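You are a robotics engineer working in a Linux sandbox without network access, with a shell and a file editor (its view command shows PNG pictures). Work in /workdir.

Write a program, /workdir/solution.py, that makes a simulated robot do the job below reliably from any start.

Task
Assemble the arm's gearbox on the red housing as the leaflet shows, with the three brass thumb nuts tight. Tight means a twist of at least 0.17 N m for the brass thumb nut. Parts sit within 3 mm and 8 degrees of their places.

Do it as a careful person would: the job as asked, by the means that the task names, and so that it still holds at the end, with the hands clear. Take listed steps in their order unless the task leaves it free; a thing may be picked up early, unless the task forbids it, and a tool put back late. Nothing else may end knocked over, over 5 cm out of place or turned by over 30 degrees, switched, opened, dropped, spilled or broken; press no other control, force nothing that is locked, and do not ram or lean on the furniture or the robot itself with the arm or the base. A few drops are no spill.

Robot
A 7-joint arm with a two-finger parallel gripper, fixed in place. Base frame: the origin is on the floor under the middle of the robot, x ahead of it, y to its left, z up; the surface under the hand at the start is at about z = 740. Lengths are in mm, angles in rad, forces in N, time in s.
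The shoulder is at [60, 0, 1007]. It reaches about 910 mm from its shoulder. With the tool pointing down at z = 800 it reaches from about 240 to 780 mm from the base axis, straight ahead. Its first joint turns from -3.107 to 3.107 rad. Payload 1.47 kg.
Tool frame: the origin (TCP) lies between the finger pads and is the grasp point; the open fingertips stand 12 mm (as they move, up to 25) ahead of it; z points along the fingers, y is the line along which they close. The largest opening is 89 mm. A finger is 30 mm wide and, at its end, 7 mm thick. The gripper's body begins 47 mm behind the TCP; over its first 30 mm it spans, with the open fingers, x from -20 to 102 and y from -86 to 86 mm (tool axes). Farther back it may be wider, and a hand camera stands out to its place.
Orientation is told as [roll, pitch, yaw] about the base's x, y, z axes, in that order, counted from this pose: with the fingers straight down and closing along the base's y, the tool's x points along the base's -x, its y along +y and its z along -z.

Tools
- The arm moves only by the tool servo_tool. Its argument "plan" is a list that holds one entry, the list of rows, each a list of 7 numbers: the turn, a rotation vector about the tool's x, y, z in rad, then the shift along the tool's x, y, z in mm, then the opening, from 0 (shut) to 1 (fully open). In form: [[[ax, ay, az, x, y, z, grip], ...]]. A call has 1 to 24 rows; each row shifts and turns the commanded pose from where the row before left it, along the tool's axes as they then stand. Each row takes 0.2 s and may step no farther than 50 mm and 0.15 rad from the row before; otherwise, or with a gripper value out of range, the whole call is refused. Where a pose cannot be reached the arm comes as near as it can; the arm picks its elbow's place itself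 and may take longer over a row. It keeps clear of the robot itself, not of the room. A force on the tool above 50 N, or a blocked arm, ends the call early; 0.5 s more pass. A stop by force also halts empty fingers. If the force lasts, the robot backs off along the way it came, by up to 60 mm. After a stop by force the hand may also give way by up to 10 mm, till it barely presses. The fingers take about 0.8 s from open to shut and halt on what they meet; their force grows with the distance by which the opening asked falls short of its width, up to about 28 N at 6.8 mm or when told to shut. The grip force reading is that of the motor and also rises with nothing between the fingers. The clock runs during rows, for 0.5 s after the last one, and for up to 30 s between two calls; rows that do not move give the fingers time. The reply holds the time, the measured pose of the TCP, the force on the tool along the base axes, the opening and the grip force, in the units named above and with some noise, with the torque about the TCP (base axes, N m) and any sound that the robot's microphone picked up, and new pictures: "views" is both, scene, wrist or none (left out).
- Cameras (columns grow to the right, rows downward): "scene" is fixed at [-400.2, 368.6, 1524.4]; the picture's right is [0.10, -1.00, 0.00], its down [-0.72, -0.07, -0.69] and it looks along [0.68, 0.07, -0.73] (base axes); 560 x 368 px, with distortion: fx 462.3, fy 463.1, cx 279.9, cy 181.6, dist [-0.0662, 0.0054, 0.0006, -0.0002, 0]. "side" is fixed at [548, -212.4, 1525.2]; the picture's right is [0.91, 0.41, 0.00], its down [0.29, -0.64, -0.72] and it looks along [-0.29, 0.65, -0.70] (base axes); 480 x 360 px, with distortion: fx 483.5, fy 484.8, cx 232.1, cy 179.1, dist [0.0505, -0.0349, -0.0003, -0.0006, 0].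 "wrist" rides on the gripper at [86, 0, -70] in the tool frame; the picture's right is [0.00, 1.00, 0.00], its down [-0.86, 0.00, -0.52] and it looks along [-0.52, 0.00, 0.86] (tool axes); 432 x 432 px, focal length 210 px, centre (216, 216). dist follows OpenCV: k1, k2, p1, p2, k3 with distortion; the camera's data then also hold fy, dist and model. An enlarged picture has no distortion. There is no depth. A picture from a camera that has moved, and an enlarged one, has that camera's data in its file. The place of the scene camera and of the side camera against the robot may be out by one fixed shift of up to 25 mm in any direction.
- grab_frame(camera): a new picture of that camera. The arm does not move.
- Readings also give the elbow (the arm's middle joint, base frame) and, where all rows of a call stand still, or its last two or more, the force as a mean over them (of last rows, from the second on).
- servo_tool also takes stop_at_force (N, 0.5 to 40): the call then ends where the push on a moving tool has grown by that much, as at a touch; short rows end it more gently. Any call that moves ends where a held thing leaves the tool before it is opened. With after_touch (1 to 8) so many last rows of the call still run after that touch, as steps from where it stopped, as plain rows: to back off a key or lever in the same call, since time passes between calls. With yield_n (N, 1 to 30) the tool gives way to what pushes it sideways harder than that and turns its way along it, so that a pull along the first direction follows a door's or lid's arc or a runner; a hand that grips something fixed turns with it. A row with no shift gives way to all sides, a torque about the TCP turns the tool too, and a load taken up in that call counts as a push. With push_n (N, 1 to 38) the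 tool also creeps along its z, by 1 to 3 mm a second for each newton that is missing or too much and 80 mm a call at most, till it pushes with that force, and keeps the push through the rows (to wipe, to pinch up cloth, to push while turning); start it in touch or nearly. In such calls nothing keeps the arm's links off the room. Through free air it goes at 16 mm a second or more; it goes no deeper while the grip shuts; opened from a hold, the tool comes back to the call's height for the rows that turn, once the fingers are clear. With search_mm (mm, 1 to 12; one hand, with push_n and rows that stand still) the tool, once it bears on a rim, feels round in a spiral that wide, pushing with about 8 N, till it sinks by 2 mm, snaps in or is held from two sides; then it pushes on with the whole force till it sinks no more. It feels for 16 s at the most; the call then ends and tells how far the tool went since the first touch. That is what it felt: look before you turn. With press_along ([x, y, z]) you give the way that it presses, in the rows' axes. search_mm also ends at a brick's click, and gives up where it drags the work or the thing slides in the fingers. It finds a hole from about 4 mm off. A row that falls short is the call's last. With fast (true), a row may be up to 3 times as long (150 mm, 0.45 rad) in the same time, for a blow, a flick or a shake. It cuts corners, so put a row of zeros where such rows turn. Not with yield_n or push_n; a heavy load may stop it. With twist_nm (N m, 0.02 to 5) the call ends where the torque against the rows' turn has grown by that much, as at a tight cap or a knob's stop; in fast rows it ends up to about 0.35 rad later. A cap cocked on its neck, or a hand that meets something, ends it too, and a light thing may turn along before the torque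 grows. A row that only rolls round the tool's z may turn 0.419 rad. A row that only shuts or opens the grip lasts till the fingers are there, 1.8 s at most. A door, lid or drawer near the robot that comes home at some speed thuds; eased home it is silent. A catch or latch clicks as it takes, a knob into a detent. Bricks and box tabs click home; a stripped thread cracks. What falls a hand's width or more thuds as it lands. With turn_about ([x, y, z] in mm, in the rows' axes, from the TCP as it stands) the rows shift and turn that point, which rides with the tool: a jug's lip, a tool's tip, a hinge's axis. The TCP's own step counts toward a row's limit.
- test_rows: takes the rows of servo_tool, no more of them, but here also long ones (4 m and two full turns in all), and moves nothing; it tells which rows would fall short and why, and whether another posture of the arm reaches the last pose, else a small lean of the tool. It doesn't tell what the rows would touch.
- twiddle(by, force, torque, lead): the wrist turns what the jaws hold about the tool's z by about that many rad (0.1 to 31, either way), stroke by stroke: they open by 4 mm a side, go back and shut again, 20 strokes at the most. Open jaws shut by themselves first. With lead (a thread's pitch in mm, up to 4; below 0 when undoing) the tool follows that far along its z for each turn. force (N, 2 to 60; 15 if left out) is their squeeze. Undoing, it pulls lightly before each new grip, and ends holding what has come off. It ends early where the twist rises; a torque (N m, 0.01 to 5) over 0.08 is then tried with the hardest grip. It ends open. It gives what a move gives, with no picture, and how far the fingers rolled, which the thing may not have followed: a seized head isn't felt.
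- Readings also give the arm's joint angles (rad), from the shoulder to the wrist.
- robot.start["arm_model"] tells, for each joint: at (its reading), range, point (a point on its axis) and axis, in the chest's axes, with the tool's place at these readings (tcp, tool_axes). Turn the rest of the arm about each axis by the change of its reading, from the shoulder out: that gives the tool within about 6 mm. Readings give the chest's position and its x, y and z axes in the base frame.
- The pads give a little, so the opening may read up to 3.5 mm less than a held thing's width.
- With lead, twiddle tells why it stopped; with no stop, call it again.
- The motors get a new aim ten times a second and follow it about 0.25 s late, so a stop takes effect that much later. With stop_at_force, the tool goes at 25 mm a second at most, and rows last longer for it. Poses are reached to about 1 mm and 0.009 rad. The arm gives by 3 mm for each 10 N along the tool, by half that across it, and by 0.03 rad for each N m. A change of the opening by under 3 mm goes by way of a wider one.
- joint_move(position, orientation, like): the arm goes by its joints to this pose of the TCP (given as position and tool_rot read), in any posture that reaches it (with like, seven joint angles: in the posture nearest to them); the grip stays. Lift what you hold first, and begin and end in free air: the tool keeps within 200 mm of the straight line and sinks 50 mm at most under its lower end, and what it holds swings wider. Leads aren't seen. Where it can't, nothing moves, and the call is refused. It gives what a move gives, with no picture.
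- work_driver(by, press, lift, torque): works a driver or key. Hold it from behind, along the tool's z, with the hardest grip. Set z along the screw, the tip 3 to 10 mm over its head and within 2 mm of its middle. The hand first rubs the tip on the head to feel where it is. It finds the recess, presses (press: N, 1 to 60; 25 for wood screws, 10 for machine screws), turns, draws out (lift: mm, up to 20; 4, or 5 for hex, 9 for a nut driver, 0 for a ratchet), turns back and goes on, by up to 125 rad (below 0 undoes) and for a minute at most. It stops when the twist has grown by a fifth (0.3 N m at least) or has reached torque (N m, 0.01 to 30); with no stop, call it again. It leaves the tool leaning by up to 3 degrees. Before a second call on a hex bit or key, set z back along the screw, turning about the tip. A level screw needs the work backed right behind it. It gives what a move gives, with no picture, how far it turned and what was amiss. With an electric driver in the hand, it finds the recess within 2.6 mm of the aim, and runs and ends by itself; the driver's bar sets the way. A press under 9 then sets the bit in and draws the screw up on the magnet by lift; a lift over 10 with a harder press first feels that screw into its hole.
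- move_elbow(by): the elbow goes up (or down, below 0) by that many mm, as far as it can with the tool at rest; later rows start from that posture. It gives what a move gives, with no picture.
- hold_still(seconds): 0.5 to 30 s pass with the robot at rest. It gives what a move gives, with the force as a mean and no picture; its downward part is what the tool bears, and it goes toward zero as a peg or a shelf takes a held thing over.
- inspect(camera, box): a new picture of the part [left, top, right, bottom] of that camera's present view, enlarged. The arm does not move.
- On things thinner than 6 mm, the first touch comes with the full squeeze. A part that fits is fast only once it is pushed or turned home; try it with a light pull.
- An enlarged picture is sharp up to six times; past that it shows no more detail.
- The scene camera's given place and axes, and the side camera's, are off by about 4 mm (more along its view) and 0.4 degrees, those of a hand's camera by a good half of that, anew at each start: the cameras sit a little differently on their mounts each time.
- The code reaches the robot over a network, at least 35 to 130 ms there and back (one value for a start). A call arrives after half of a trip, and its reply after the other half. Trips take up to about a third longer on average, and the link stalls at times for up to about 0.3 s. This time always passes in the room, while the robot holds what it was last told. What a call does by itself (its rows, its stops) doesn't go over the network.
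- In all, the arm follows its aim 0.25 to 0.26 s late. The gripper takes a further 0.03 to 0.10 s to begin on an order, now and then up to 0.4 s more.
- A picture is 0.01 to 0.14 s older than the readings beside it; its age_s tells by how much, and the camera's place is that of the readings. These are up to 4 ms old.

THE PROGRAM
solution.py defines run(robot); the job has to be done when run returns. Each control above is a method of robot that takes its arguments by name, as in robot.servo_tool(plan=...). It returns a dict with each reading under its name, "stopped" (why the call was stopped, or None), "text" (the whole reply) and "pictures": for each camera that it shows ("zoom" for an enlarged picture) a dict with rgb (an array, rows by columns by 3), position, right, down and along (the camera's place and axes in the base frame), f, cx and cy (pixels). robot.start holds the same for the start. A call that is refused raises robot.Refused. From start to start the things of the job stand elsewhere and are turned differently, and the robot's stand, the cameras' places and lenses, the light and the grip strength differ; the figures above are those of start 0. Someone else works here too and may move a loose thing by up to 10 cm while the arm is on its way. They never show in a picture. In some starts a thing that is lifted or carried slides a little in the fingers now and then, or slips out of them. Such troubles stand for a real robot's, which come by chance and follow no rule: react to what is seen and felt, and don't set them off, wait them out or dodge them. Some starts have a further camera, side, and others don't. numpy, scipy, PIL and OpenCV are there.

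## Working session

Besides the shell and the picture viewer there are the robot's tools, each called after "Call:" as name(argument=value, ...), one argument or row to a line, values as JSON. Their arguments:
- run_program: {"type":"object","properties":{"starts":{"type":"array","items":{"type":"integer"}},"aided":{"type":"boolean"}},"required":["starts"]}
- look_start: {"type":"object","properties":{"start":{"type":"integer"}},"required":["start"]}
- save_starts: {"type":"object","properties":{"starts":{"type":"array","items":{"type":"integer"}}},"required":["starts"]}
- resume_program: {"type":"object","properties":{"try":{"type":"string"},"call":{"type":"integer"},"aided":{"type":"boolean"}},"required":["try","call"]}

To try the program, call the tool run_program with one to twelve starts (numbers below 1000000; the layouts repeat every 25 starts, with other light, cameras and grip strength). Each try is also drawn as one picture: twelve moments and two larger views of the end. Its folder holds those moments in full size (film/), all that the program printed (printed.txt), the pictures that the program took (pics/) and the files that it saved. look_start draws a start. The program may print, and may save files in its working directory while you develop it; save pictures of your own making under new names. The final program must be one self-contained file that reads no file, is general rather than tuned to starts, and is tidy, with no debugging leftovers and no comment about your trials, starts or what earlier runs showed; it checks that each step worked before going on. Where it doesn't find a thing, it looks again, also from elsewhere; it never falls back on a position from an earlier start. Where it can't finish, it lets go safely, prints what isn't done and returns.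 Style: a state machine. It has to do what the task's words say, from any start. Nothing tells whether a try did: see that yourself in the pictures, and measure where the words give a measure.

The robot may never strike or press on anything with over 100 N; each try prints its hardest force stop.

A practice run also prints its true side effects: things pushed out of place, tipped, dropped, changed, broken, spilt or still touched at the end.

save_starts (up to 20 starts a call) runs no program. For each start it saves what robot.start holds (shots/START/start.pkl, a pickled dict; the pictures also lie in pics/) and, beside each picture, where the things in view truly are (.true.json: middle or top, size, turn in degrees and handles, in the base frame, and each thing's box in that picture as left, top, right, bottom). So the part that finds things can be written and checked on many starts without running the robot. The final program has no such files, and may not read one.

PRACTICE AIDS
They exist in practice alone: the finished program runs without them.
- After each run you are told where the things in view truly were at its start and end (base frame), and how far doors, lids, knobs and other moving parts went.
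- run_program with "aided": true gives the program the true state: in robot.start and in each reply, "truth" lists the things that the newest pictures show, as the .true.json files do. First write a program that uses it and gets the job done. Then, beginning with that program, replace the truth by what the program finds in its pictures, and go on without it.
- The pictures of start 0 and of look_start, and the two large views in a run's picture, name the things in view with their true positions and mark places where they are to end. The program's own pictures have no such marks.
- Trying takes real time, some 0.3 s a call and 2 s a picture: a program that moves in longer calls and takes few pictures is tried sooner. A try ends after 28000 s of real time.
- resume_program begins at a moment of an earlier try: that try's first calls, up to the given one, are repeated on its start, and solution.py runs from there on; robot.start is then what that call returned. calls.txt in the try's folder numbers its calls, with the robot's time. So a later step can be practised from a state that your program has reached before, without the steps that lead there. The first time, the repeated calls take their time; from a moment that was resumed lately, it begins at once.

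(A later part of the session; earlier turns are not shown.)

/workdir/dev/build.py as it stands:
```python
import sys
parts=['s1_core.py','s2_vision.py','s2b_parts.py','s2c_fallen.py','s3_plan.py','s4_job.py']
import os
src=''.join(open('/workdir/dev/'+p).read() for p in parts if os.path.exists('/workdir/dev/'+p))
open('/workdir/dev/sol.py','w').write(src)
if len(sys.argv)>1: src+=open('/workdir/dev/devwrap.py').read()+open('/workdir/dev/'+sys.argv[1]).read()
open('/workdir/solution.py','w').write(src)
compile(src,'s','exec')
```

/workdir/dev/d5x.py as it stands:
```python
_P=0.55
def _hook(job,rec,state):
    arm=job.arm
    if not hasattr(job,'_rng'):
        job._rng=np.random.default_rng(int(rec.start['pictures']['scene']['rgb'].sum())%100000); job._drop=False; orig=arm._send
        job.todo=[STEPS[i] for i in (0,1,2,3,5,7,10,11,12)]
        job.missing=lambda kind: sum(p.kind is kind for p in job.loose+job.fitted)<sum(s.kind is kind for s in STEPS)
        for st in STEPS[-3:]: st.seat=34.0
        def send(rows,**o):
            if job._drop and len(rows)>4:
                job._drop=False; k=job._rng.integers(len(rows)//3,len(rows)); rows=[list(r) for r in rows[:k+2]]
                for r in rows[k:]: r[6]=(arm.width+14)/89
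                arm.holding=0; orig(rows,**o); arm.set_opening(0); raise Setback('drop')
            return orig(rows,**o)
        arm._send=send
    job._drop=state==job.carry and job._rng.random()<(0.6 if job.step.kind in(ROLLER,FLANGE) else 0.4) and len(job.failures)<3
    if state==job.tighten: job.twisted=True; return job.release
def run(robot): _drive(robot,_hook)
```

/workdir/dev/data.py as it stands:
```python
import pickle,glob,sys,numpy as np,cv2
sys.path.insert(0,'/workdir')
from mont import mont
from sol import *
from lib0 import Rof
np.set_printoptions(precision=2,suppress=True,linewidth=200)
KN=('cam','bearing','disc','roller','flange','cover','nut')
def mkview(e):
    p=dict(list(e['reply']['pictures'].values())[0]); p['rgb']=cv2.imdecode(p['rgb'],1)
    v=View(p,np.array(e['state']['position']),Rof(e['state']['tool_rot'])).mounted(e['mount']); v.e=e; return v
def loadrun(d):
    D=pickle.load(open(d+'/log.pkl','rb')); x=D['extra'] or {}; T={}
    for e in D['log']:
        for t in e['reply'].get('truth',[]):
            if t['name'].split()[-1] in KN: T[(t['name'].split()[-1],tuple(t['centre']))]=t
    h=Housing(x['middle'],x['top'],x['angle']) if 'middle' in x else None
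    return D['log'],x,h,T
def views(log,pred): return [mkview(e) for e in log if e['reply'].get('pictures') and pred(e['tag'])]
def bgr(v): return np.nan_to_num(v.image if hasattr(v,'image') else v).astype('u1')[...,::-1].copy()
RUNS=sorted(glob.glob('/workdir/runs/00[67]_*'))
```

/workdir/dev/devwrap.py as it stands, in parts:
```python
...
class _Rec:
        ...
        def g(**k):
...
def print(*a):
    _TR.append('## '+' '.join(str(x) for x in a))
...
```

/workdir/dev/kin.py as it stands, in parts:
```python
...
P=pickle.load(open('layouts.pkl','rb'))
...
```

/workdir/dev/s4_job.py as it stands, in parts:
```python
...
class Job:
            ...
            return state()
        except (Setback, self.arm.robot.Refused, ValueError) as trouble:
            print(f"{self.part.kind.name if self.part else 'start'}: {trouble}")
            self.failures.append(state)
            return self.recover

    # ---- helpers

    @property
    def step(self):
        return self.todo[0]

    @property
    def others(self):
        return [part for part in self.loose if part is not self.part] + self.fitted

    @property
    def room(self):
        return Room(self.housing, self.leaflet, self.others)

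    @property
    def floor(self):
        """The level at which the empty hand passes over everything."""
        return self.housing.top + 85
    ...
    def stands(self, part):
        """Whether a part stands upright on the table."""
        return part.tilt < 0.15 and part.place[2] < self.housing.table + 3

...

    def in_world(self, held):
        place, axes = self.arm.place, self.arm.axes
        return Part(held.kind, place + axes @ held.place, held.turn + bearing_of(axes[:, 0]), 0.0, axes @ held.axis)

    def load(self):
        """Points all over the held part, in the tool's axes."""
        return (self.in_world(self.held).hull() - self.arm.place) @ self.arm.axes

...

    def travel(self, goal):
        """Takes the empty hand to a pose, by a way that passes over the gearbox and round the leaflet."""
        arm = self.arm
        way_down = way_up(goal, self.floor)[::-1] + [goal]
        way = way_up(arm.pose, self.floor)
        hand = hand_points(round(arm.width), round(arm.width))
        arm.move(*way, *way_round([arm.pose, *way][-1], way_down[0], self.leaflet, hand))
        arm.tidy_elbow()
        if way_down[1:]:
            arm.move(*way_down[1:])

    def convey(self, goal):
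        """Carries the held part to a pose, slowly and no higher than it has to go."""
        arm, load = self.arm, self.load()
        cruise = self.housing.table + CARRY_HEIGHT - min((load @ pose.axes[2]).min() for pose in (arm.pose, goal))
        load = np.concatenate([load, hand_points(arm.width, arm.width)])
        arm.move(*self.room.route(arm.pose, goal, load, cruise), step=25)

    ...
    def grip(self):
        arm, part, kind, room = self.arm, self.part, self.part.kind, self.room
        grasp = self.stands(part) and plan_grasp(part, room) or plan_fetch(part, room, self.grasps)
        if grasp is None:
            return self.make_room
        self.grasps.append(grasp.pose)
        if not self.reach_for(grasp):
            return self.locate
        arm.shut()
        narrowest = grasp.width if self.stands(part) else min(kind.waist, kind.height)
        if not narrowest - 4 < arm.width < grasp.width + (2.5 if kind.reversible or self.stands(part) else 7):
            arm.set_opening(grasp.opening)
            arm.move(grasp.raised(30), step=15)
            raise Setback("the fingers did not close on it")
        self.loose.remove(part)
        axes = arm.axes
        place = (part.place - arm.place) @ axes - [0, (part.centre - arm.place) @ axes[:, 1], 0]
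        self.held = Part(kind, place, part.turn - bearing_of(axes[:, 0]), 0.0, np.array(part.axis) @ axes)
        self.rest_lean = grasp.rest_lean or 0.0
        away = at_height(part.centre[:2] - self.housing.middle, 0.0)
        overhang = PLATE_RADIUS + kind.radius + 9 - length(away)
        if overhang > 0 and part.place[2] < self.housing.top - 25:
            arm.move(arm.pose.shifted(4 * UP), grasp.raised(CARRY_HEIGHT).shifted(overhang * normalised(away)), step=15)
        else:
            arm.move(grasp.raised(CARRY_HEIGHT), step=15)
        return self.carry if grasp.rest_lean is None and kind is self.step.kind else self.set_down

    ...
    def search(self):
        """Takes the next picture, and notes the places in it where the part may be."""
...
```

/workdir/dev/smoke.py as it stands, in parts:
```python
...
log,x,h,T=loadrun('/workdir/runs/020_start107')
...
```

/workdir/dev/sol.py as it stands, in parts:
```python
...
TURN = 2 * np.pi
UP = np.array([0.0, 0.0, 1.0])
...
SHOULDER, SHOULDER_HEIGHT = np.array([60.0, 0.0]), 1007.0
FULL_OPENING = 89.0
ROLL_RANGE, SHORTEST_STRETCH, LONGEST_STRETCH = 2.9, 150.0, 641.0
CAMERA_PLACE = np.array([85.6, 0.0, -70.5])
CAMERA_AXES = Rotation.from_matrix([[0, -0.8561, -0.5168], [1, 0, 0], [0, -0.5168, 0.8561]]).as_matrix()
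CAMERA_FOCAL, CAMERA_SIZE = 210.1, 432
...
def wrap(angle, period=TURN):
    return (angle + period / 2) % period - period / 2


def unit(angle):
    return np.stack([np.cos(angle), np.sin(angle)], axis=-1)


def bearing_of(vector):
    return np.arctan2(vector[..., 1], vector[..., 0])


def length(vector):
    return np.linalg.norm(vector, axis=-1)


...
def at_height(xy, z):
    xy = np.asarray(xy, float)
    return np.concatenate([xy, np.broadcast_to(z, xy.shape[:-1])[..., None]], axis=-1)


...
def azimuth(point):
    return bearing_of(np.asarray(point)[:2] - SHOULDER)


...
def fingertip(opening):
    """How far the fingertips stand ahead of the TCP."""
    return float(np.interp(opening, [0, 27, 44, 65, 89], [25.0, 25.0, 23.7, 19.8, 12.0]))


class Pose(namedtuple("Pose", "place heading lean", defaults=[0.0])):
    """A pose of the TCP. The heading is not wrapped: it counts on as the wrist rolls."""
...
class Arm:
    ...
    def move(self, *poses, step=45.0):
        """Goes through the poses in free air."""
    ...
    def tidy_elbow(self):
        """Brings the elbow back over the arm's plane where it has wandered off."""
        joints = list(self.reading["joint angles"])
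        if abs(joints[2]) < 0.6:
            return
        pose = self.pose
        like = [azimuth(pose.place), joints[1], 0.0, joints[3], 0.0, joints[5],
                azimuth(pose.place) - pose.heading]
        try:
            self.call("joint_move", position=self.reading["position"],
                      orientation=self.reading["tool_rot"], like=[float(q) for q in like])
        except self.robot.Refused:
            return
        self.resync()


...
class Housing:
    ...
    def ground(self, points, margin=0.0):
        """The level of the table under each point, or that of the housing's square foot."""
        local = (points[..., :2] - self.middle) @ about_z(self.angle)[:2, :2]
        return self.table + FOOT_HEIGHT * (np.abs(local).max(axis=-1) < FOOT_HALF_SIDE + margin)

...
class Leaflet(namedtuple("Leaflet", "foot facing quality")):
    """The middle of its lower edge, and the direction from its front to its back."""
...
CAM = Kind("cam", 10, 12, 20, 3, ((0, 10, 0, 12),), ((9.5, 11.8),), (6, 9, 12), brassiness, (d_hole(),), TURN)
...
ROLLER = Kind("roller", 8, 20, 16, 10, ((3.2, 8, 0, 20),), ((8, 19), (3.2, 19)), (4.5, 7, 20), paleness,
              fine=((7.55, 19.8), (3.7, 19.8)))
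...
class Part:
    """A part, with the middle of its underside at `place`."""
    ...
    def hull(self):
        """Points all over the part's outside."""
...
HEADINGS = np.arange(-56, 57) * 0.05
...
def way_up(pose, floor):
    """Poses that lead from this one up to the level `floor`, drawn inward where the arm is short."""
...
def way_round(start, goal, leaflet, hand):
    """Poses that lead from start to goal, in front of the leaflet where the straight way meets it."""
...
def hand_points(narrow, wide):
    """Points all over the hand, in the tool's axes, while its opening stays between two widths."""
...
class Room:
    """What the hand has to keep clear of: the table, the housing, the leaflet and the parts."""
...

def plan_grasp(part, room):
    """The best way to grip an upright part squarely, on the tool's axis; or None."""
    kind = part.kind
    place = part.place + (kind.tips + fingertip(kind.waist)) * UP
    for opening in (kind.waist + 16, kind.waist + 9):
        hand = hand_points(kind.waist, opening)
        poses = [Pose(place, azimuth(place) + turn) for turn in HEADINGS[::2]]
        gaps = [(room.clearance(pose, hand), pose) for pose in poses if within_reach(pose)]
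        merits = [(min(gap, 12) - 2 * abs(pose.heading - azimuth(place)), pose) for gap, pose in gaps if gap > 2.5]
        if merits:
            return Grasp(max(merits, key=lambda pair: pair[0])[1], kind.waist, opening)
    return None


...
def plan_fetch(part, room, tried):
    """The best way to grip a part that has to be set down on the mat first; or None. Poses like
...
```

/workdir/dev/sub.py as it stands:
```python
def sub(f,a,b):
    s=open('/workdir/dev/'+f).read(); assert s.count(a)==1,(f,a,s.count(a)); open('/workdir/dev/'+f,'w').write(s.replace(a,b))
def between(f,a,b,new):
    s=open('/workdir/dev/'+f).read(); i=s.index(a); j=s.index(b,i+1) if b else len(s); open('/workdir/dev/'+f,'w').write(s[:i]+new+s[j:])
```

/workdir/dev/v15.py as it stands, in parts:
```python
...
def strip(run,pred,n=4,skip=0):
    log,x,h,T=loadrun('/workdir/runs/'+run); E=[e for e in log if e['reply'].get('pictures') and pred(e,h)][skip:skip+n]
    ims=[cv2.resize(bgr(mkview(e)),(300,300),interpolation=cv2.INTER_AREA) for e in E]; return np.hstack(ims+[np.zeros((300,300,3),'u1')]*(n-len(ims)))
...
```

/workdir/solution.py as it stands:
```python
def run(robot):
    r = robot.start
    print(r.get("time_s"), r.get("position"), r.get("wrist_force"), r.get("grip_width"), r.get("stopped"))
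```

```bash
cd /workdir/dev; grep -c joint_move ../runs/03[67]_*/calls.txt | sed 's/.*start//; s/.calls.txt//' | tr '\n' ' '; grep -n joint_move ../runs/023_start44/calls.txt; python3 - <<'E'
import re,glob,numpy as np
rows=[]
for f in glob.glob('/workdir/runs/0[123]*/trace.txt'):
    if int(f.split('/')[3][:3])<16: continue
    tag=''; prev=None
    for l in open(f):
        if l.startswith('===='): tag=l.strip()[5:]
        m=re.search(r' p\[([^]]*)\] r\[([^]]*)\].* j3=([-0-9.]+) j7=([-0-9.]+)',l)
        if m:
            p=np.array([float(x) for x in m[1].split(',')]); j3,j7=float(m[3]),float(m[4])
            if ' joint ' in l[:30]: rows.append((abs(prev[0]),f.split('/')[3],tag,prev,j3,p,'stopped' in l and l.split('stopped')[1][:60]))
            prev=(j3,j7)
rows.sort(key=lambda r:-r[0]); print(len(rows))
for r in rows[:22]: print(*r[1:])
print(np.percentile([r[0] for r in rows],[50,75,90]))
print([r[1:] for r in rows if r[-1]])
E
```

```text
138:3 139:1 140:1 141:2 142:4 143:1 144:2 145:1 146:0 147:0 148:1 149:1 150:5 151:2 152:5 153:1 154:2 155:1 156:10 157:5 158:0 159:1 160:2 161:3 126:126 227.1 s joint_move
461
038_start156 search cam (2.709, 0.169) 0.01 [463.  135.6 935.9] False
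017_start82 search bearing (2.66, 0.229) 0.0 [198.3 386.3 936.9] False
020_start111 check_turn cam (-2.506, -0.391) -0.003 [341.8  36.  902.4] False
026_start61 check_turn cam (-2.503, -0.389) 0.003 [343.9  37.  899.9] False
027_start61 check_turn cam (-2.501, -0.387) 0.003 [343.2  37.1 900. ] False
019_start86 check_turn cam (-2.491, -0.393) -0.005 [343.   35.  900.3] False
016_start61 check_turn cam (-2.484, -0.396) 0.002 [343.5  35.9 899.9] False
038_start161 check_turn cam (-2.478, -0.393) 0.007 [343.6  37.7 901.3] False
017_start80 search roller (2.475, 0.157) 0.024 [395.6 323.  936.3] False
034_start83 search flange (2.471, -0.213) 0.016 [ 701.4  458.3 1054.2] False
017_start83 search nut (-2.454, -0.147) 0.0 [490.4 197.5 937.1] False
019_start86 search roller (-2.292, 2.049) 0.019 [286.  162.6 936.8] False
034_start83 grip flange (2.21, 1.618) 0.093 [520.1 399.5 882.9] False
017_start77 search cover (2.166, 0.279) 0.037 [394.7 326.5 937.2] False
038_start156 search nut (2.154, -0.264) 0.068 [ 534.2  626.2 1054. ] False
034_start83 grip flange (-1.82, -1.138) 0.023 [603.1 317.4 881.6] False
034_start83 grip flange (-1.759, -0.749) 0.234 [425.4 310.8 881.5] False
034_start51 examine flange (-1.684, -1.251) -0.396 [514.1  77.3 912.6] False
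034_start51 examine flange (-1.655, -1.215) -0.356 [513.6  78.1 912.9] False
033_start52 search flange (1.398, -2.122) 0.059 [199.9 446.8 895.1] False
034_start55 grip flange (1.391, -0.867) 1.002 [150.2 526.2 882.2] False
034_start51 search flange (-1.384, -1.995) -0.377 [469.3  66.1 891.5] False
[0.709 0.829 1.091]
[]
```

```bash
cd /workdir/dev; cat > /workdir/solution.py <<'E'
def run(robot):
    def show(r): print(r["time_s"], r["position"], r["tool_rot"], r["joint angles"], r["elbow"], r["stopped"], [l for l in r["text"].split("\n") if not l.startswith(("time_s","position","tool_rot","wrist_force","torque:","grip_width","finger_force","joint angles","elbow:","chest"))][:3])
    show(robot.start)
    for _ in range(3):
        try: show(robot.move_elbow(by=300))
        except robot.Refused as e: print("refused", e)
    try: show(robot.move_elbow(by=700))
    except robot.Refused as e: print("refused", e)
E
```

```text
(no output)
```

Call:
resume_program(
  try="037_start161",
  call=60,
)

```text
start 161: the program ran to its end; ended at 108 s after 4 calls; force stops 0; side effects: none; picture: runs/043_start161/film.png
truly, at the start (base frame, mm): brass cam middle [496.0, 190.0, 746.0], turned 97.0 degrees; ball bearing middle [542.0, 107.0, 746.0], turned -87.0 degrees; lobed disc middle [309.0, -79.0, 749.0], turned -77.0 degrees; roller middle [464.0, 135.0, 750.0], turned 100.0 degrees; roller middle [321.0, 147.0, 750.0], turned 30.0 degrees; roller middle [539.0, 151.0, 750.0], turned -69.0 degrees; roller middle [368.0, 128.0, 750.0], turned -44.0 degrees; roller middle [307.0, 235.0, 750.0], turned -146.0 degrees; roller middle [230.0, 255.0, 750.0], turned 13.0 degrees; roller middle [488.0, 272.0, 750.0], turned 78.0 degrees;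 output flange middle [289.0, -269.0, 764.0], turned -30.0 degrees; spoked cover middle [473.0, -126.0, 748.0], turned -110.0 degrees; brass thumb nut middle [450.0, 181.0, 747.0], turned -41.0 degrees; brass thumb nut middle [351.0, 18.0, 747.0], turned -46.0 degrees; brass thumb nut middle [574.0, 248.0, 747.0], turned -54.0 degrees
truly, at the end (base frame, mm): brass cam middle [428.0, 47.0, 804.0], turned -91.0 degrees; ball bearing middle [542.0, 107.0, 746.0], turned -87.0 degrees; lobed disc middle [309.0, -79.0, 749.0], turned -77.0 degrees; roller middle [464.0, 135.0, 750.0], turned 100.0 degrees; roller middle [321.0, 147.0, 750.0], turned 30.0 degrees; roller middle [539.0, 151.0, 750.0], turned -69.0 degrees; roller middle [368.0, 128.0, 750.0], turned -44.0 degrees; roller middle [307.0, 235.0, 750.0], turned -146.0 degrees; roller middle [230.0, 255.0, 750.0], turned 13.0 degrees; roller middle [488.0, 272.0, 750.0], turned 78.0 degrees; output flange middle [289.0, -269.0, 764.0], turned -30.0 degrees; spoked cover middle [473.0, -126.0, 748.0], turned -110.0 degrees; brass thumb nut middle [450.0, 181.0, 747.0], turned -41.0 degrees; brass thumb nut middle [351.0, 18.0, 747.0], turned -46.0 degrees; brass thumb nut middle [574.0, 248.0, 747.0], turned -54.0 degrees; teal mailer left inner wall middle [339.0, -336.0, 741.0], turned to -0.0 degrees (shut 90.0, open 0.0)
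truly, parts that move: teal mailer left inner wall turns from 90 (shut) to 0 (open) degrees: -0 at the start, -0 to -0 on the way, -0 at the end
105.0 [344.0, 37.1, 900.6] [0.002, -0.002, -3.014] [2.595, 0.707, -2.484, 2.733, 0.471, 1.054, -0.389] [-59.4, 112.4, 1258.4] None ["joints allow a turn about the tool's z of: [1.222, -2.967]"]
106.2 [343.9, 37.0, 900.4] [0.002, -0.002, -3.016] [2.848, 0.618, -2.723, 2.749, 0.283, 0.99, -0.23] [-57.7, 56.8, 1273.6] None ['out of reach, approached as far as the arm can: row 1']
107.3 [344.1, 37.2, 900.5] [0.002, -0.002, -3.016] [2.998, 0.588, -2.869, 2.752, 0.18, 0.969, -0.143] [-58.9, 32.6, 1278.5] None ['out of reach, approached as far as the arm can: row 1']
108.2 [344.1, 37.2, 900.7] [0.002, -0.002, -3.016] [2.997, 0.588, -2.868, 2.752, 0.18, 0.969, -0.145] [-58.9, 32.6, 1278.5] None ['out of reach, approached as far as the arm can: row 1']
refused 700 is not a number from -400 to 400
```

```bash
cd /workdir/dev; head -20 kin.py; ls ../runs/*/log.pkl | wc -l; cat > an49.py <<'E'
import pickle,glob,numpy as np
from scipy.spatial.transform import Rotation as R
np.set_printoptions(precision=2,suppress=True,linewidth=200)
M=pickle.load(open(sorted(glob.glob('/workdir/shots/*/start.pkl'))[0],'rb'))['arm_model']
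J=M['joints'] if 'joints' in M else None
def fk(q):
    p=np.array(M['tcp'],float); A=np.array(M['tool_axes'],float)
    for j,a in list(zip(J,q))[::-1]:
        r=R.from_rotvec(np.array(j['axis'])*(a-j['at'])); p=j['point']+r.apply(p-j['point']); A=r.apply(A)
    return p,A
rows=[]
for f in glob.glob('/workdir/runs/0[123]*/log.pkl'):
    if int(f.split('/')[3][:3])<16: continue
    L=pickle.load(open(f,'rb'))['log']
    for a,b in zip(L,L[1:]):
        if b['name']=='joint_move':
            q0,q1=np.array(a['state']['joint angles']),np.array(b['state']['joint angles']); P=[fk(q0+s*(q1-q0)) for s in np.linspace(0,1,11)]
            d=np.array([p for p,_ in P])-P[0][0]
            rows.append((abs(q0[2]),q0[1],q1[1],-d[:,2].min(),np.linalg.norm(d[:,:2],axis=1).max(),b['state']['position'][2]))
rows=np.array(sorted(rows)); print(len(rows))
for lo,hi in ((.6,.7),(.7,.8),(.8,.9),(.9,1),(1,1.2),(1.2,1.6),(1.6,3.2)):
    r=rows[(rows[:,0]>=lo)&(rows[:,0]<hi)]
    if len(r): print(lo,hi,len(r),'dip',np.percentile(r[:,3],[50,90,100]),'side',np.percentile(r[:,4],[50,90,100]))
E
python3 an49.py
```

```text
# kinematic check of the leaflet gap / reach for parts anywhere on the table
from data import *
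import sol,sys
from multiprocessing import Pool
src=open('smoke.py').read(); log=[dict(state=pickle.load(open('/workdir/shots/12/start.pkl','rb')))]
exec(src[src.index('class Mock'):src.index('m=Mock()')])
P=pickle.load(open('layouts.pkl','rb'))
class M(Mock):
    def reply(s,stopped=None):
        if getattr(s,'j',None):
            pts=s.p+hand_points(round(s.w),round(s.w))@s.R.T
            g=s.j.leaflet.gap(pts).min()
            st=Pose(s.p,bearing_of(s.R[:,0]),np.arcsin(s.R[2,0])).stretch
            if g<s.g[0]: s.g=(g,s.tag)
            if st>s.st[0]: s.st=(st,s.tag)
            if st<s.lo[0]: s.lo=(st,s.tag)
            s.hi=max(s.hi,s.p[2]*(s.tag in('set_down','carry')))
        return super().reply(stopped)
def setup(n):
    mid,o,T,L=P[n]; m=M(); m.p=at_height(mid,1000.); m.R=tool_axes(azimuth(mid)); m.head=0; m.start=m.reply()
118Traceback (most recent call last):
  File "/workdir/dev/an49.py", line 17, in <module>
    q0,q1=np.array(a['state']['joint angles']),np.array(b['state']['joint angles']); P=[fk(q0+s*(q1-q0)) for s in np.linspace(0,1,11)]
                                                                                        ~~^^^^^^^^^^^^^^
  File "/workdir/dev/an49.py", line 8, in fk
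    for j,a in list(zip(J,q))[::-1]:
                    ~~~^^^^^
TypeError: 'NoneType' object is not iterable
```

```bash
cd /workdir/dev && python3 -c "
import pickle;print(str(pickle.load(open('/workdir/shots/12/start.pkl','rb'))['arm_model'])[:1200])"
```

```text
{'at': [-0.38991, -0.1576, -0.35099, 1.76558, -0.05114, 1.52472, 2.40663], 'range': [[-3.05433, 3.05433], [-2.02458, 2.05949], [-3.05433, 3.05433], [-0.05236, 3.15905], [-3.05433, 3.05433], [-1.65806, 3.10669], [-3.05433, 3.05433]], 'point': [[60.0, 0.0, 0.0], [60.0, 0.0, 0.0], [17.5, 17.5, 289.4], [55.7, -17.7, 297.1], [309.5, -252.5, 358.5], [309.5, -252.5, 358.5], [366.0, -303.2, 261.4]], 'axis': [[0.0, 0.0, 1.0], [0.3801, 0.9249, 0.0], [-0.1451, 0.0596, 0.9876], [0.6711, 0.7394, 0.054], [0.7414, -0.6694, -0.0466], [0.6703, 0.7421, 0.0029], [0.0016, 0.0025, -1.0]], 'slides': [False, False, False, False, False, False, False], 'tcp': [366.3, -302.9, 111.6], 'tool_axes': [[-1.0, -0.0004, -0.0016], [-0.0004, 1.0, 0.0025], [0.0016, 0.0025, -1.0]]}
```

```bash
cd /workdir/dev && sed -i "s/^J=.*/J=[dict(axis=a,at=t,point=np.array(p)) for a,t,p in zip(M['axis'],M['at'],M['point'])]/" an49.py && timeout 570 python3 an49.py
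```

```text
177
0.6 0.7 82 dip [ 0.96  9.36 16.22] side [1.17 2.81 7.66]
0.7 0.8 38 dip [ 0.2  12.85 21.35] side [1.37 7.03 8.78]
0.8 0.9 23 dip [ 0.12 14.43 20.13] side [1.79 6.52 8.31]
0.9 1 5 dip [ 1.03 17.69 22.07] side [2.66 6.56 7.79]
1 1.2 12 dip [ 0.84 15.81 16.84] side [4.2  5.49 6.26]
1.2 1.6 7 dip [ 0.52 17.8  42.38] side [ 8.83 19.08 24.83]
1.6 3.2 10 dip [136.82 137.25 137.49] side [112.73 141.27 315.19]
```

```bash
cd /workdir/dev && cat > edit34.py <<'E'
from sub import *
sub('s1_core.py','''    @property
    def pose(self):
        """The commanded pose."""''','''    @property
    def swing(self):
        """How far the upper arm is rolled out of its usual posture."""
        return abs(self.reading["joint angles"][2])

    @property
    def pose(self):
        """The commanded pose."""''')
sub('s1_core.py','''        """Brings the elbow back over the arm's plane where it has wandered off."""
        joints = list(self.reading["joint angles"])
        if abs(joints[2]) < 0.6:
            return
        pose = self.pose
''','''        """Brings the arm back to its usual posture. The tool strays meanwhile, the more the wider the swing."""
        joints, pose = self.reading["joint angles"], self.pose
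''')
between('s4_job.py','    def travel(self, goal):','    def convey(self, goal):','''    def cross(self, goal):
        """Takes the empty hand to a high pose, by a way that passes over the gearbox and round the leaflet."""
        arm = self.arm
        way = way_up(arm.pose, self.floor)
        hand = hand_points(round(arm.width), round(arm.width))
        arm.move(*way, *way_round([arm.pose, *way][-1], goal, self.leaflet, hand))

    def travel(self, goal):
        """Takes the empty hand to any pose. An arm that has swung aside is put right where it has room."""
        arm, ahead = self.arm, azimuth(goal.place)
        above, *way_down = way_up(goal, self.floor)[::-1] + [goal]
        self.cross(above)
        if arm.swing > SLIGHT_SWING:
            raised = [above, *way_up(above, self.floor + 30)][-1]
            in_the_open = Pose(at_height(SHOULDER + 400 * unit(ahead), self.floor + 200), ahead)
            self.cross(in_the_open if arm.swing > WIDE_SWING else raised)
            arm.tidy_elbow()
            self.cross(above)
        if way_down:
            arm.move(*way_down)

''')
sub('s1_core.py','''ROLL_RANGE, SHORTEST_STRETCH, LONGEST_STRETCH = 2.9, 150.0, 641.0
''','''ROLL_RANGE, SHORTEST_STRETCH, LONGEST_STRETCH = 2.9, 150.0, 641.0
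SLIGHT_SWING, WIDE_SWING = 0.6, 1.2
''')
sub('s3_plan.py','''def plan_grasp(part, room):
    """The best way to grip an upright part squarely, on the tool's axis; or None."""
    kind = part.kind
    place = part.place + (kind.tips + fingertip(kind.waist)) * UP
''','''def plan_grasp(part, room, roll=0.0):
    """The best way to grip an upright part squarely, with the wrist near this roll if there is room; or None."""
    kind, ahead = part.kind, azimuth(part.place)
    place = part.place + (kind.tips + fingertip(kind.waist)) * UP
''')
sub('s3_plan.py','''poses = [Pose(place, azimuth(place) + turn) for turn in HEADINGS[::2]]''','''poses = [Pose(place, ahead + turn) for turn in HEADINGS[::2]]''')
sub('s3_plan.py','''2 * abs(pose.heading - azimuth(place)), pose)''','''2 * abs(pose.heading - ahead - roll), pose)''')
sub('s4_job.py','''        grasp = self.stands(part) and plan_grasp(part, room) or plan_fetch(part, room, self.grasps)
''','''        roll = self.cam_roll(part) if kind is CAM else 0.0
        grasp = self.stands(part) and plan_grasp(part, room, roll) or plan_fetch(part, room, self.grasps)
''')
sub('s4_job.py','''    def in_world(self, held):''','''    def cam_roll(self, cam):
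        """The wrist's roll for gripping the cam that leaves as much the other way at the shaft."""
        return wrap(cam.turn - azimuth(cam.place) - self.flat + azimuth(self.housing.middle)) / 2

    def in_world(self, held):''')
E
python3 edit34.py && python3 build.py && python3 lint.py && OMP_NUM_THREADS=1 python3 smoke.py | tail -4
cat > an50.py <<'E'
from rawv import *
import sol,pickle,time
from multiprocessing import Pool
P=pickle.load(open('layouts.pkl','rb'))
def one(k):
    rng=np.random.default_rng(k); n=sorted(P)[k%len(P)]; mid,o,T,L=P[n]
    H=Housing(np.array(mid),798.,o-np.pi/2); Lf=Leaflet(at_height(mid+200*unit(o),740.),o,1)
    while 1:
        a=rng.uniform(0,TURN); r=rng.uniform(46,66); c=at_height(mid+r*unit(a),754.); ax=at_height(unit(a+np.pi/2+rng.normal()*.7),0.)
        p=Part(ROLLER,c-10*ax,0,0,tuple(ax))
        if H.ground(c)>741 and (length(p.hull()[:,:2]-mid)>38).all(): break
    res=[]
    base=sol.LEANS
    for leans in (base,base+(1.1,)):
        sol.LEANS=tuple(l for l in leans if abs(l)>.4); g=plan_fetch(p,Room(H,Lf,[]),[]); res.append(g and g.pose.lean)
        if g: break
    sol.LEANS=base
    return n,round(r),round(np.degrees(wrap(a-azimuth(mid)))),round(np.degrees(wrap(bearing_of(ax)-a,np.pi))),res
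with Pool(2) as pool:
    R=pool.map(one,range(36))
for r in sorted(R,key=lambda r:r[1]): print(r)
E
OMP_NUM_THREADS=1 timeout 500 python3 an50.py
```

```text
insert release check_height -> check_turn
check_turn check_flange turn_flange release check_height check_turn -> check_flange
turn_flange release -> check_height
[0.87 1.   1.14]
(5, 47, 50, -86, [None, None])
(17, 49, 25, 68, [None, None])
(10, 50, -36, 59, [None, None])
(0, 51, 163, -64, [None, None])
(3, 51, -29, -73, [None, None])
(1, 52, -19, -72, [None, None])
(2, 52, 29, 73, [None, None])
(7, 52, 21, 50, [None, None])
(9, 52, -101, 24, [0.95])
(13, 52, -55, 76, [None, 1.1])
(19, 52, 8, 32, [None, None])
(5, 52, -162, -51, [None, None])
(6, 53, 168, -12, [None, None])
(8, 53, 144, -52, [0.95])
(14, 53, -100, 27, [None, None])
(2, 54, 54, 43, [0.95])
(16, 55, 154, -48, [0.65])
(20, 55, 51, -34, [-0.65])
(0, 55, 169, 26, [0.5])
(8, 55, 71, 51, [0.65])
(13, 55, 72, -44, [0.95])
(4, 56, -87, -23, [0.95])
(11, 56, 39, -41, [-0.65])
(7, 56, -42, 83, [None, None])
(15, 57, -45, 69, [None, None])
(10, 57, 38, 89, [-0.65])
(11, 57, 152, -66, [None, 1.1])
(21, 58, -133, 18, [0.95])
(1, 59, 41, 5, [-0.5])
(18, 60, 116, -63, [0.65])
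(9, 60, 116, -80, [0.95])
(3, 62, -63, -1, [-0.5])
(4, 62, -170, 73, [0.5])
(12, 63, 33, 13, [-0.5])
(6, 64, -79, 81, [-0.5])
(12, 65, 121, -60, [0.5])
```

```bash
cd /workdir/dev && sed 's/^    arm=job.arm$/    arm=job.arm\n    if rec.n>900: raise GiveUp("cap")/' d5x.py > d12x.py && cat dbase.py d12x.py > d12.py && python3 build.py d12.py && head -5 d12x.py
```

```text
_P=0.55
def _hook(job,rec,state):
    arm=job.arm
    if rec.n>900: raise GiveUp("cap")
    if not hasattr(job,'_rng'):
```

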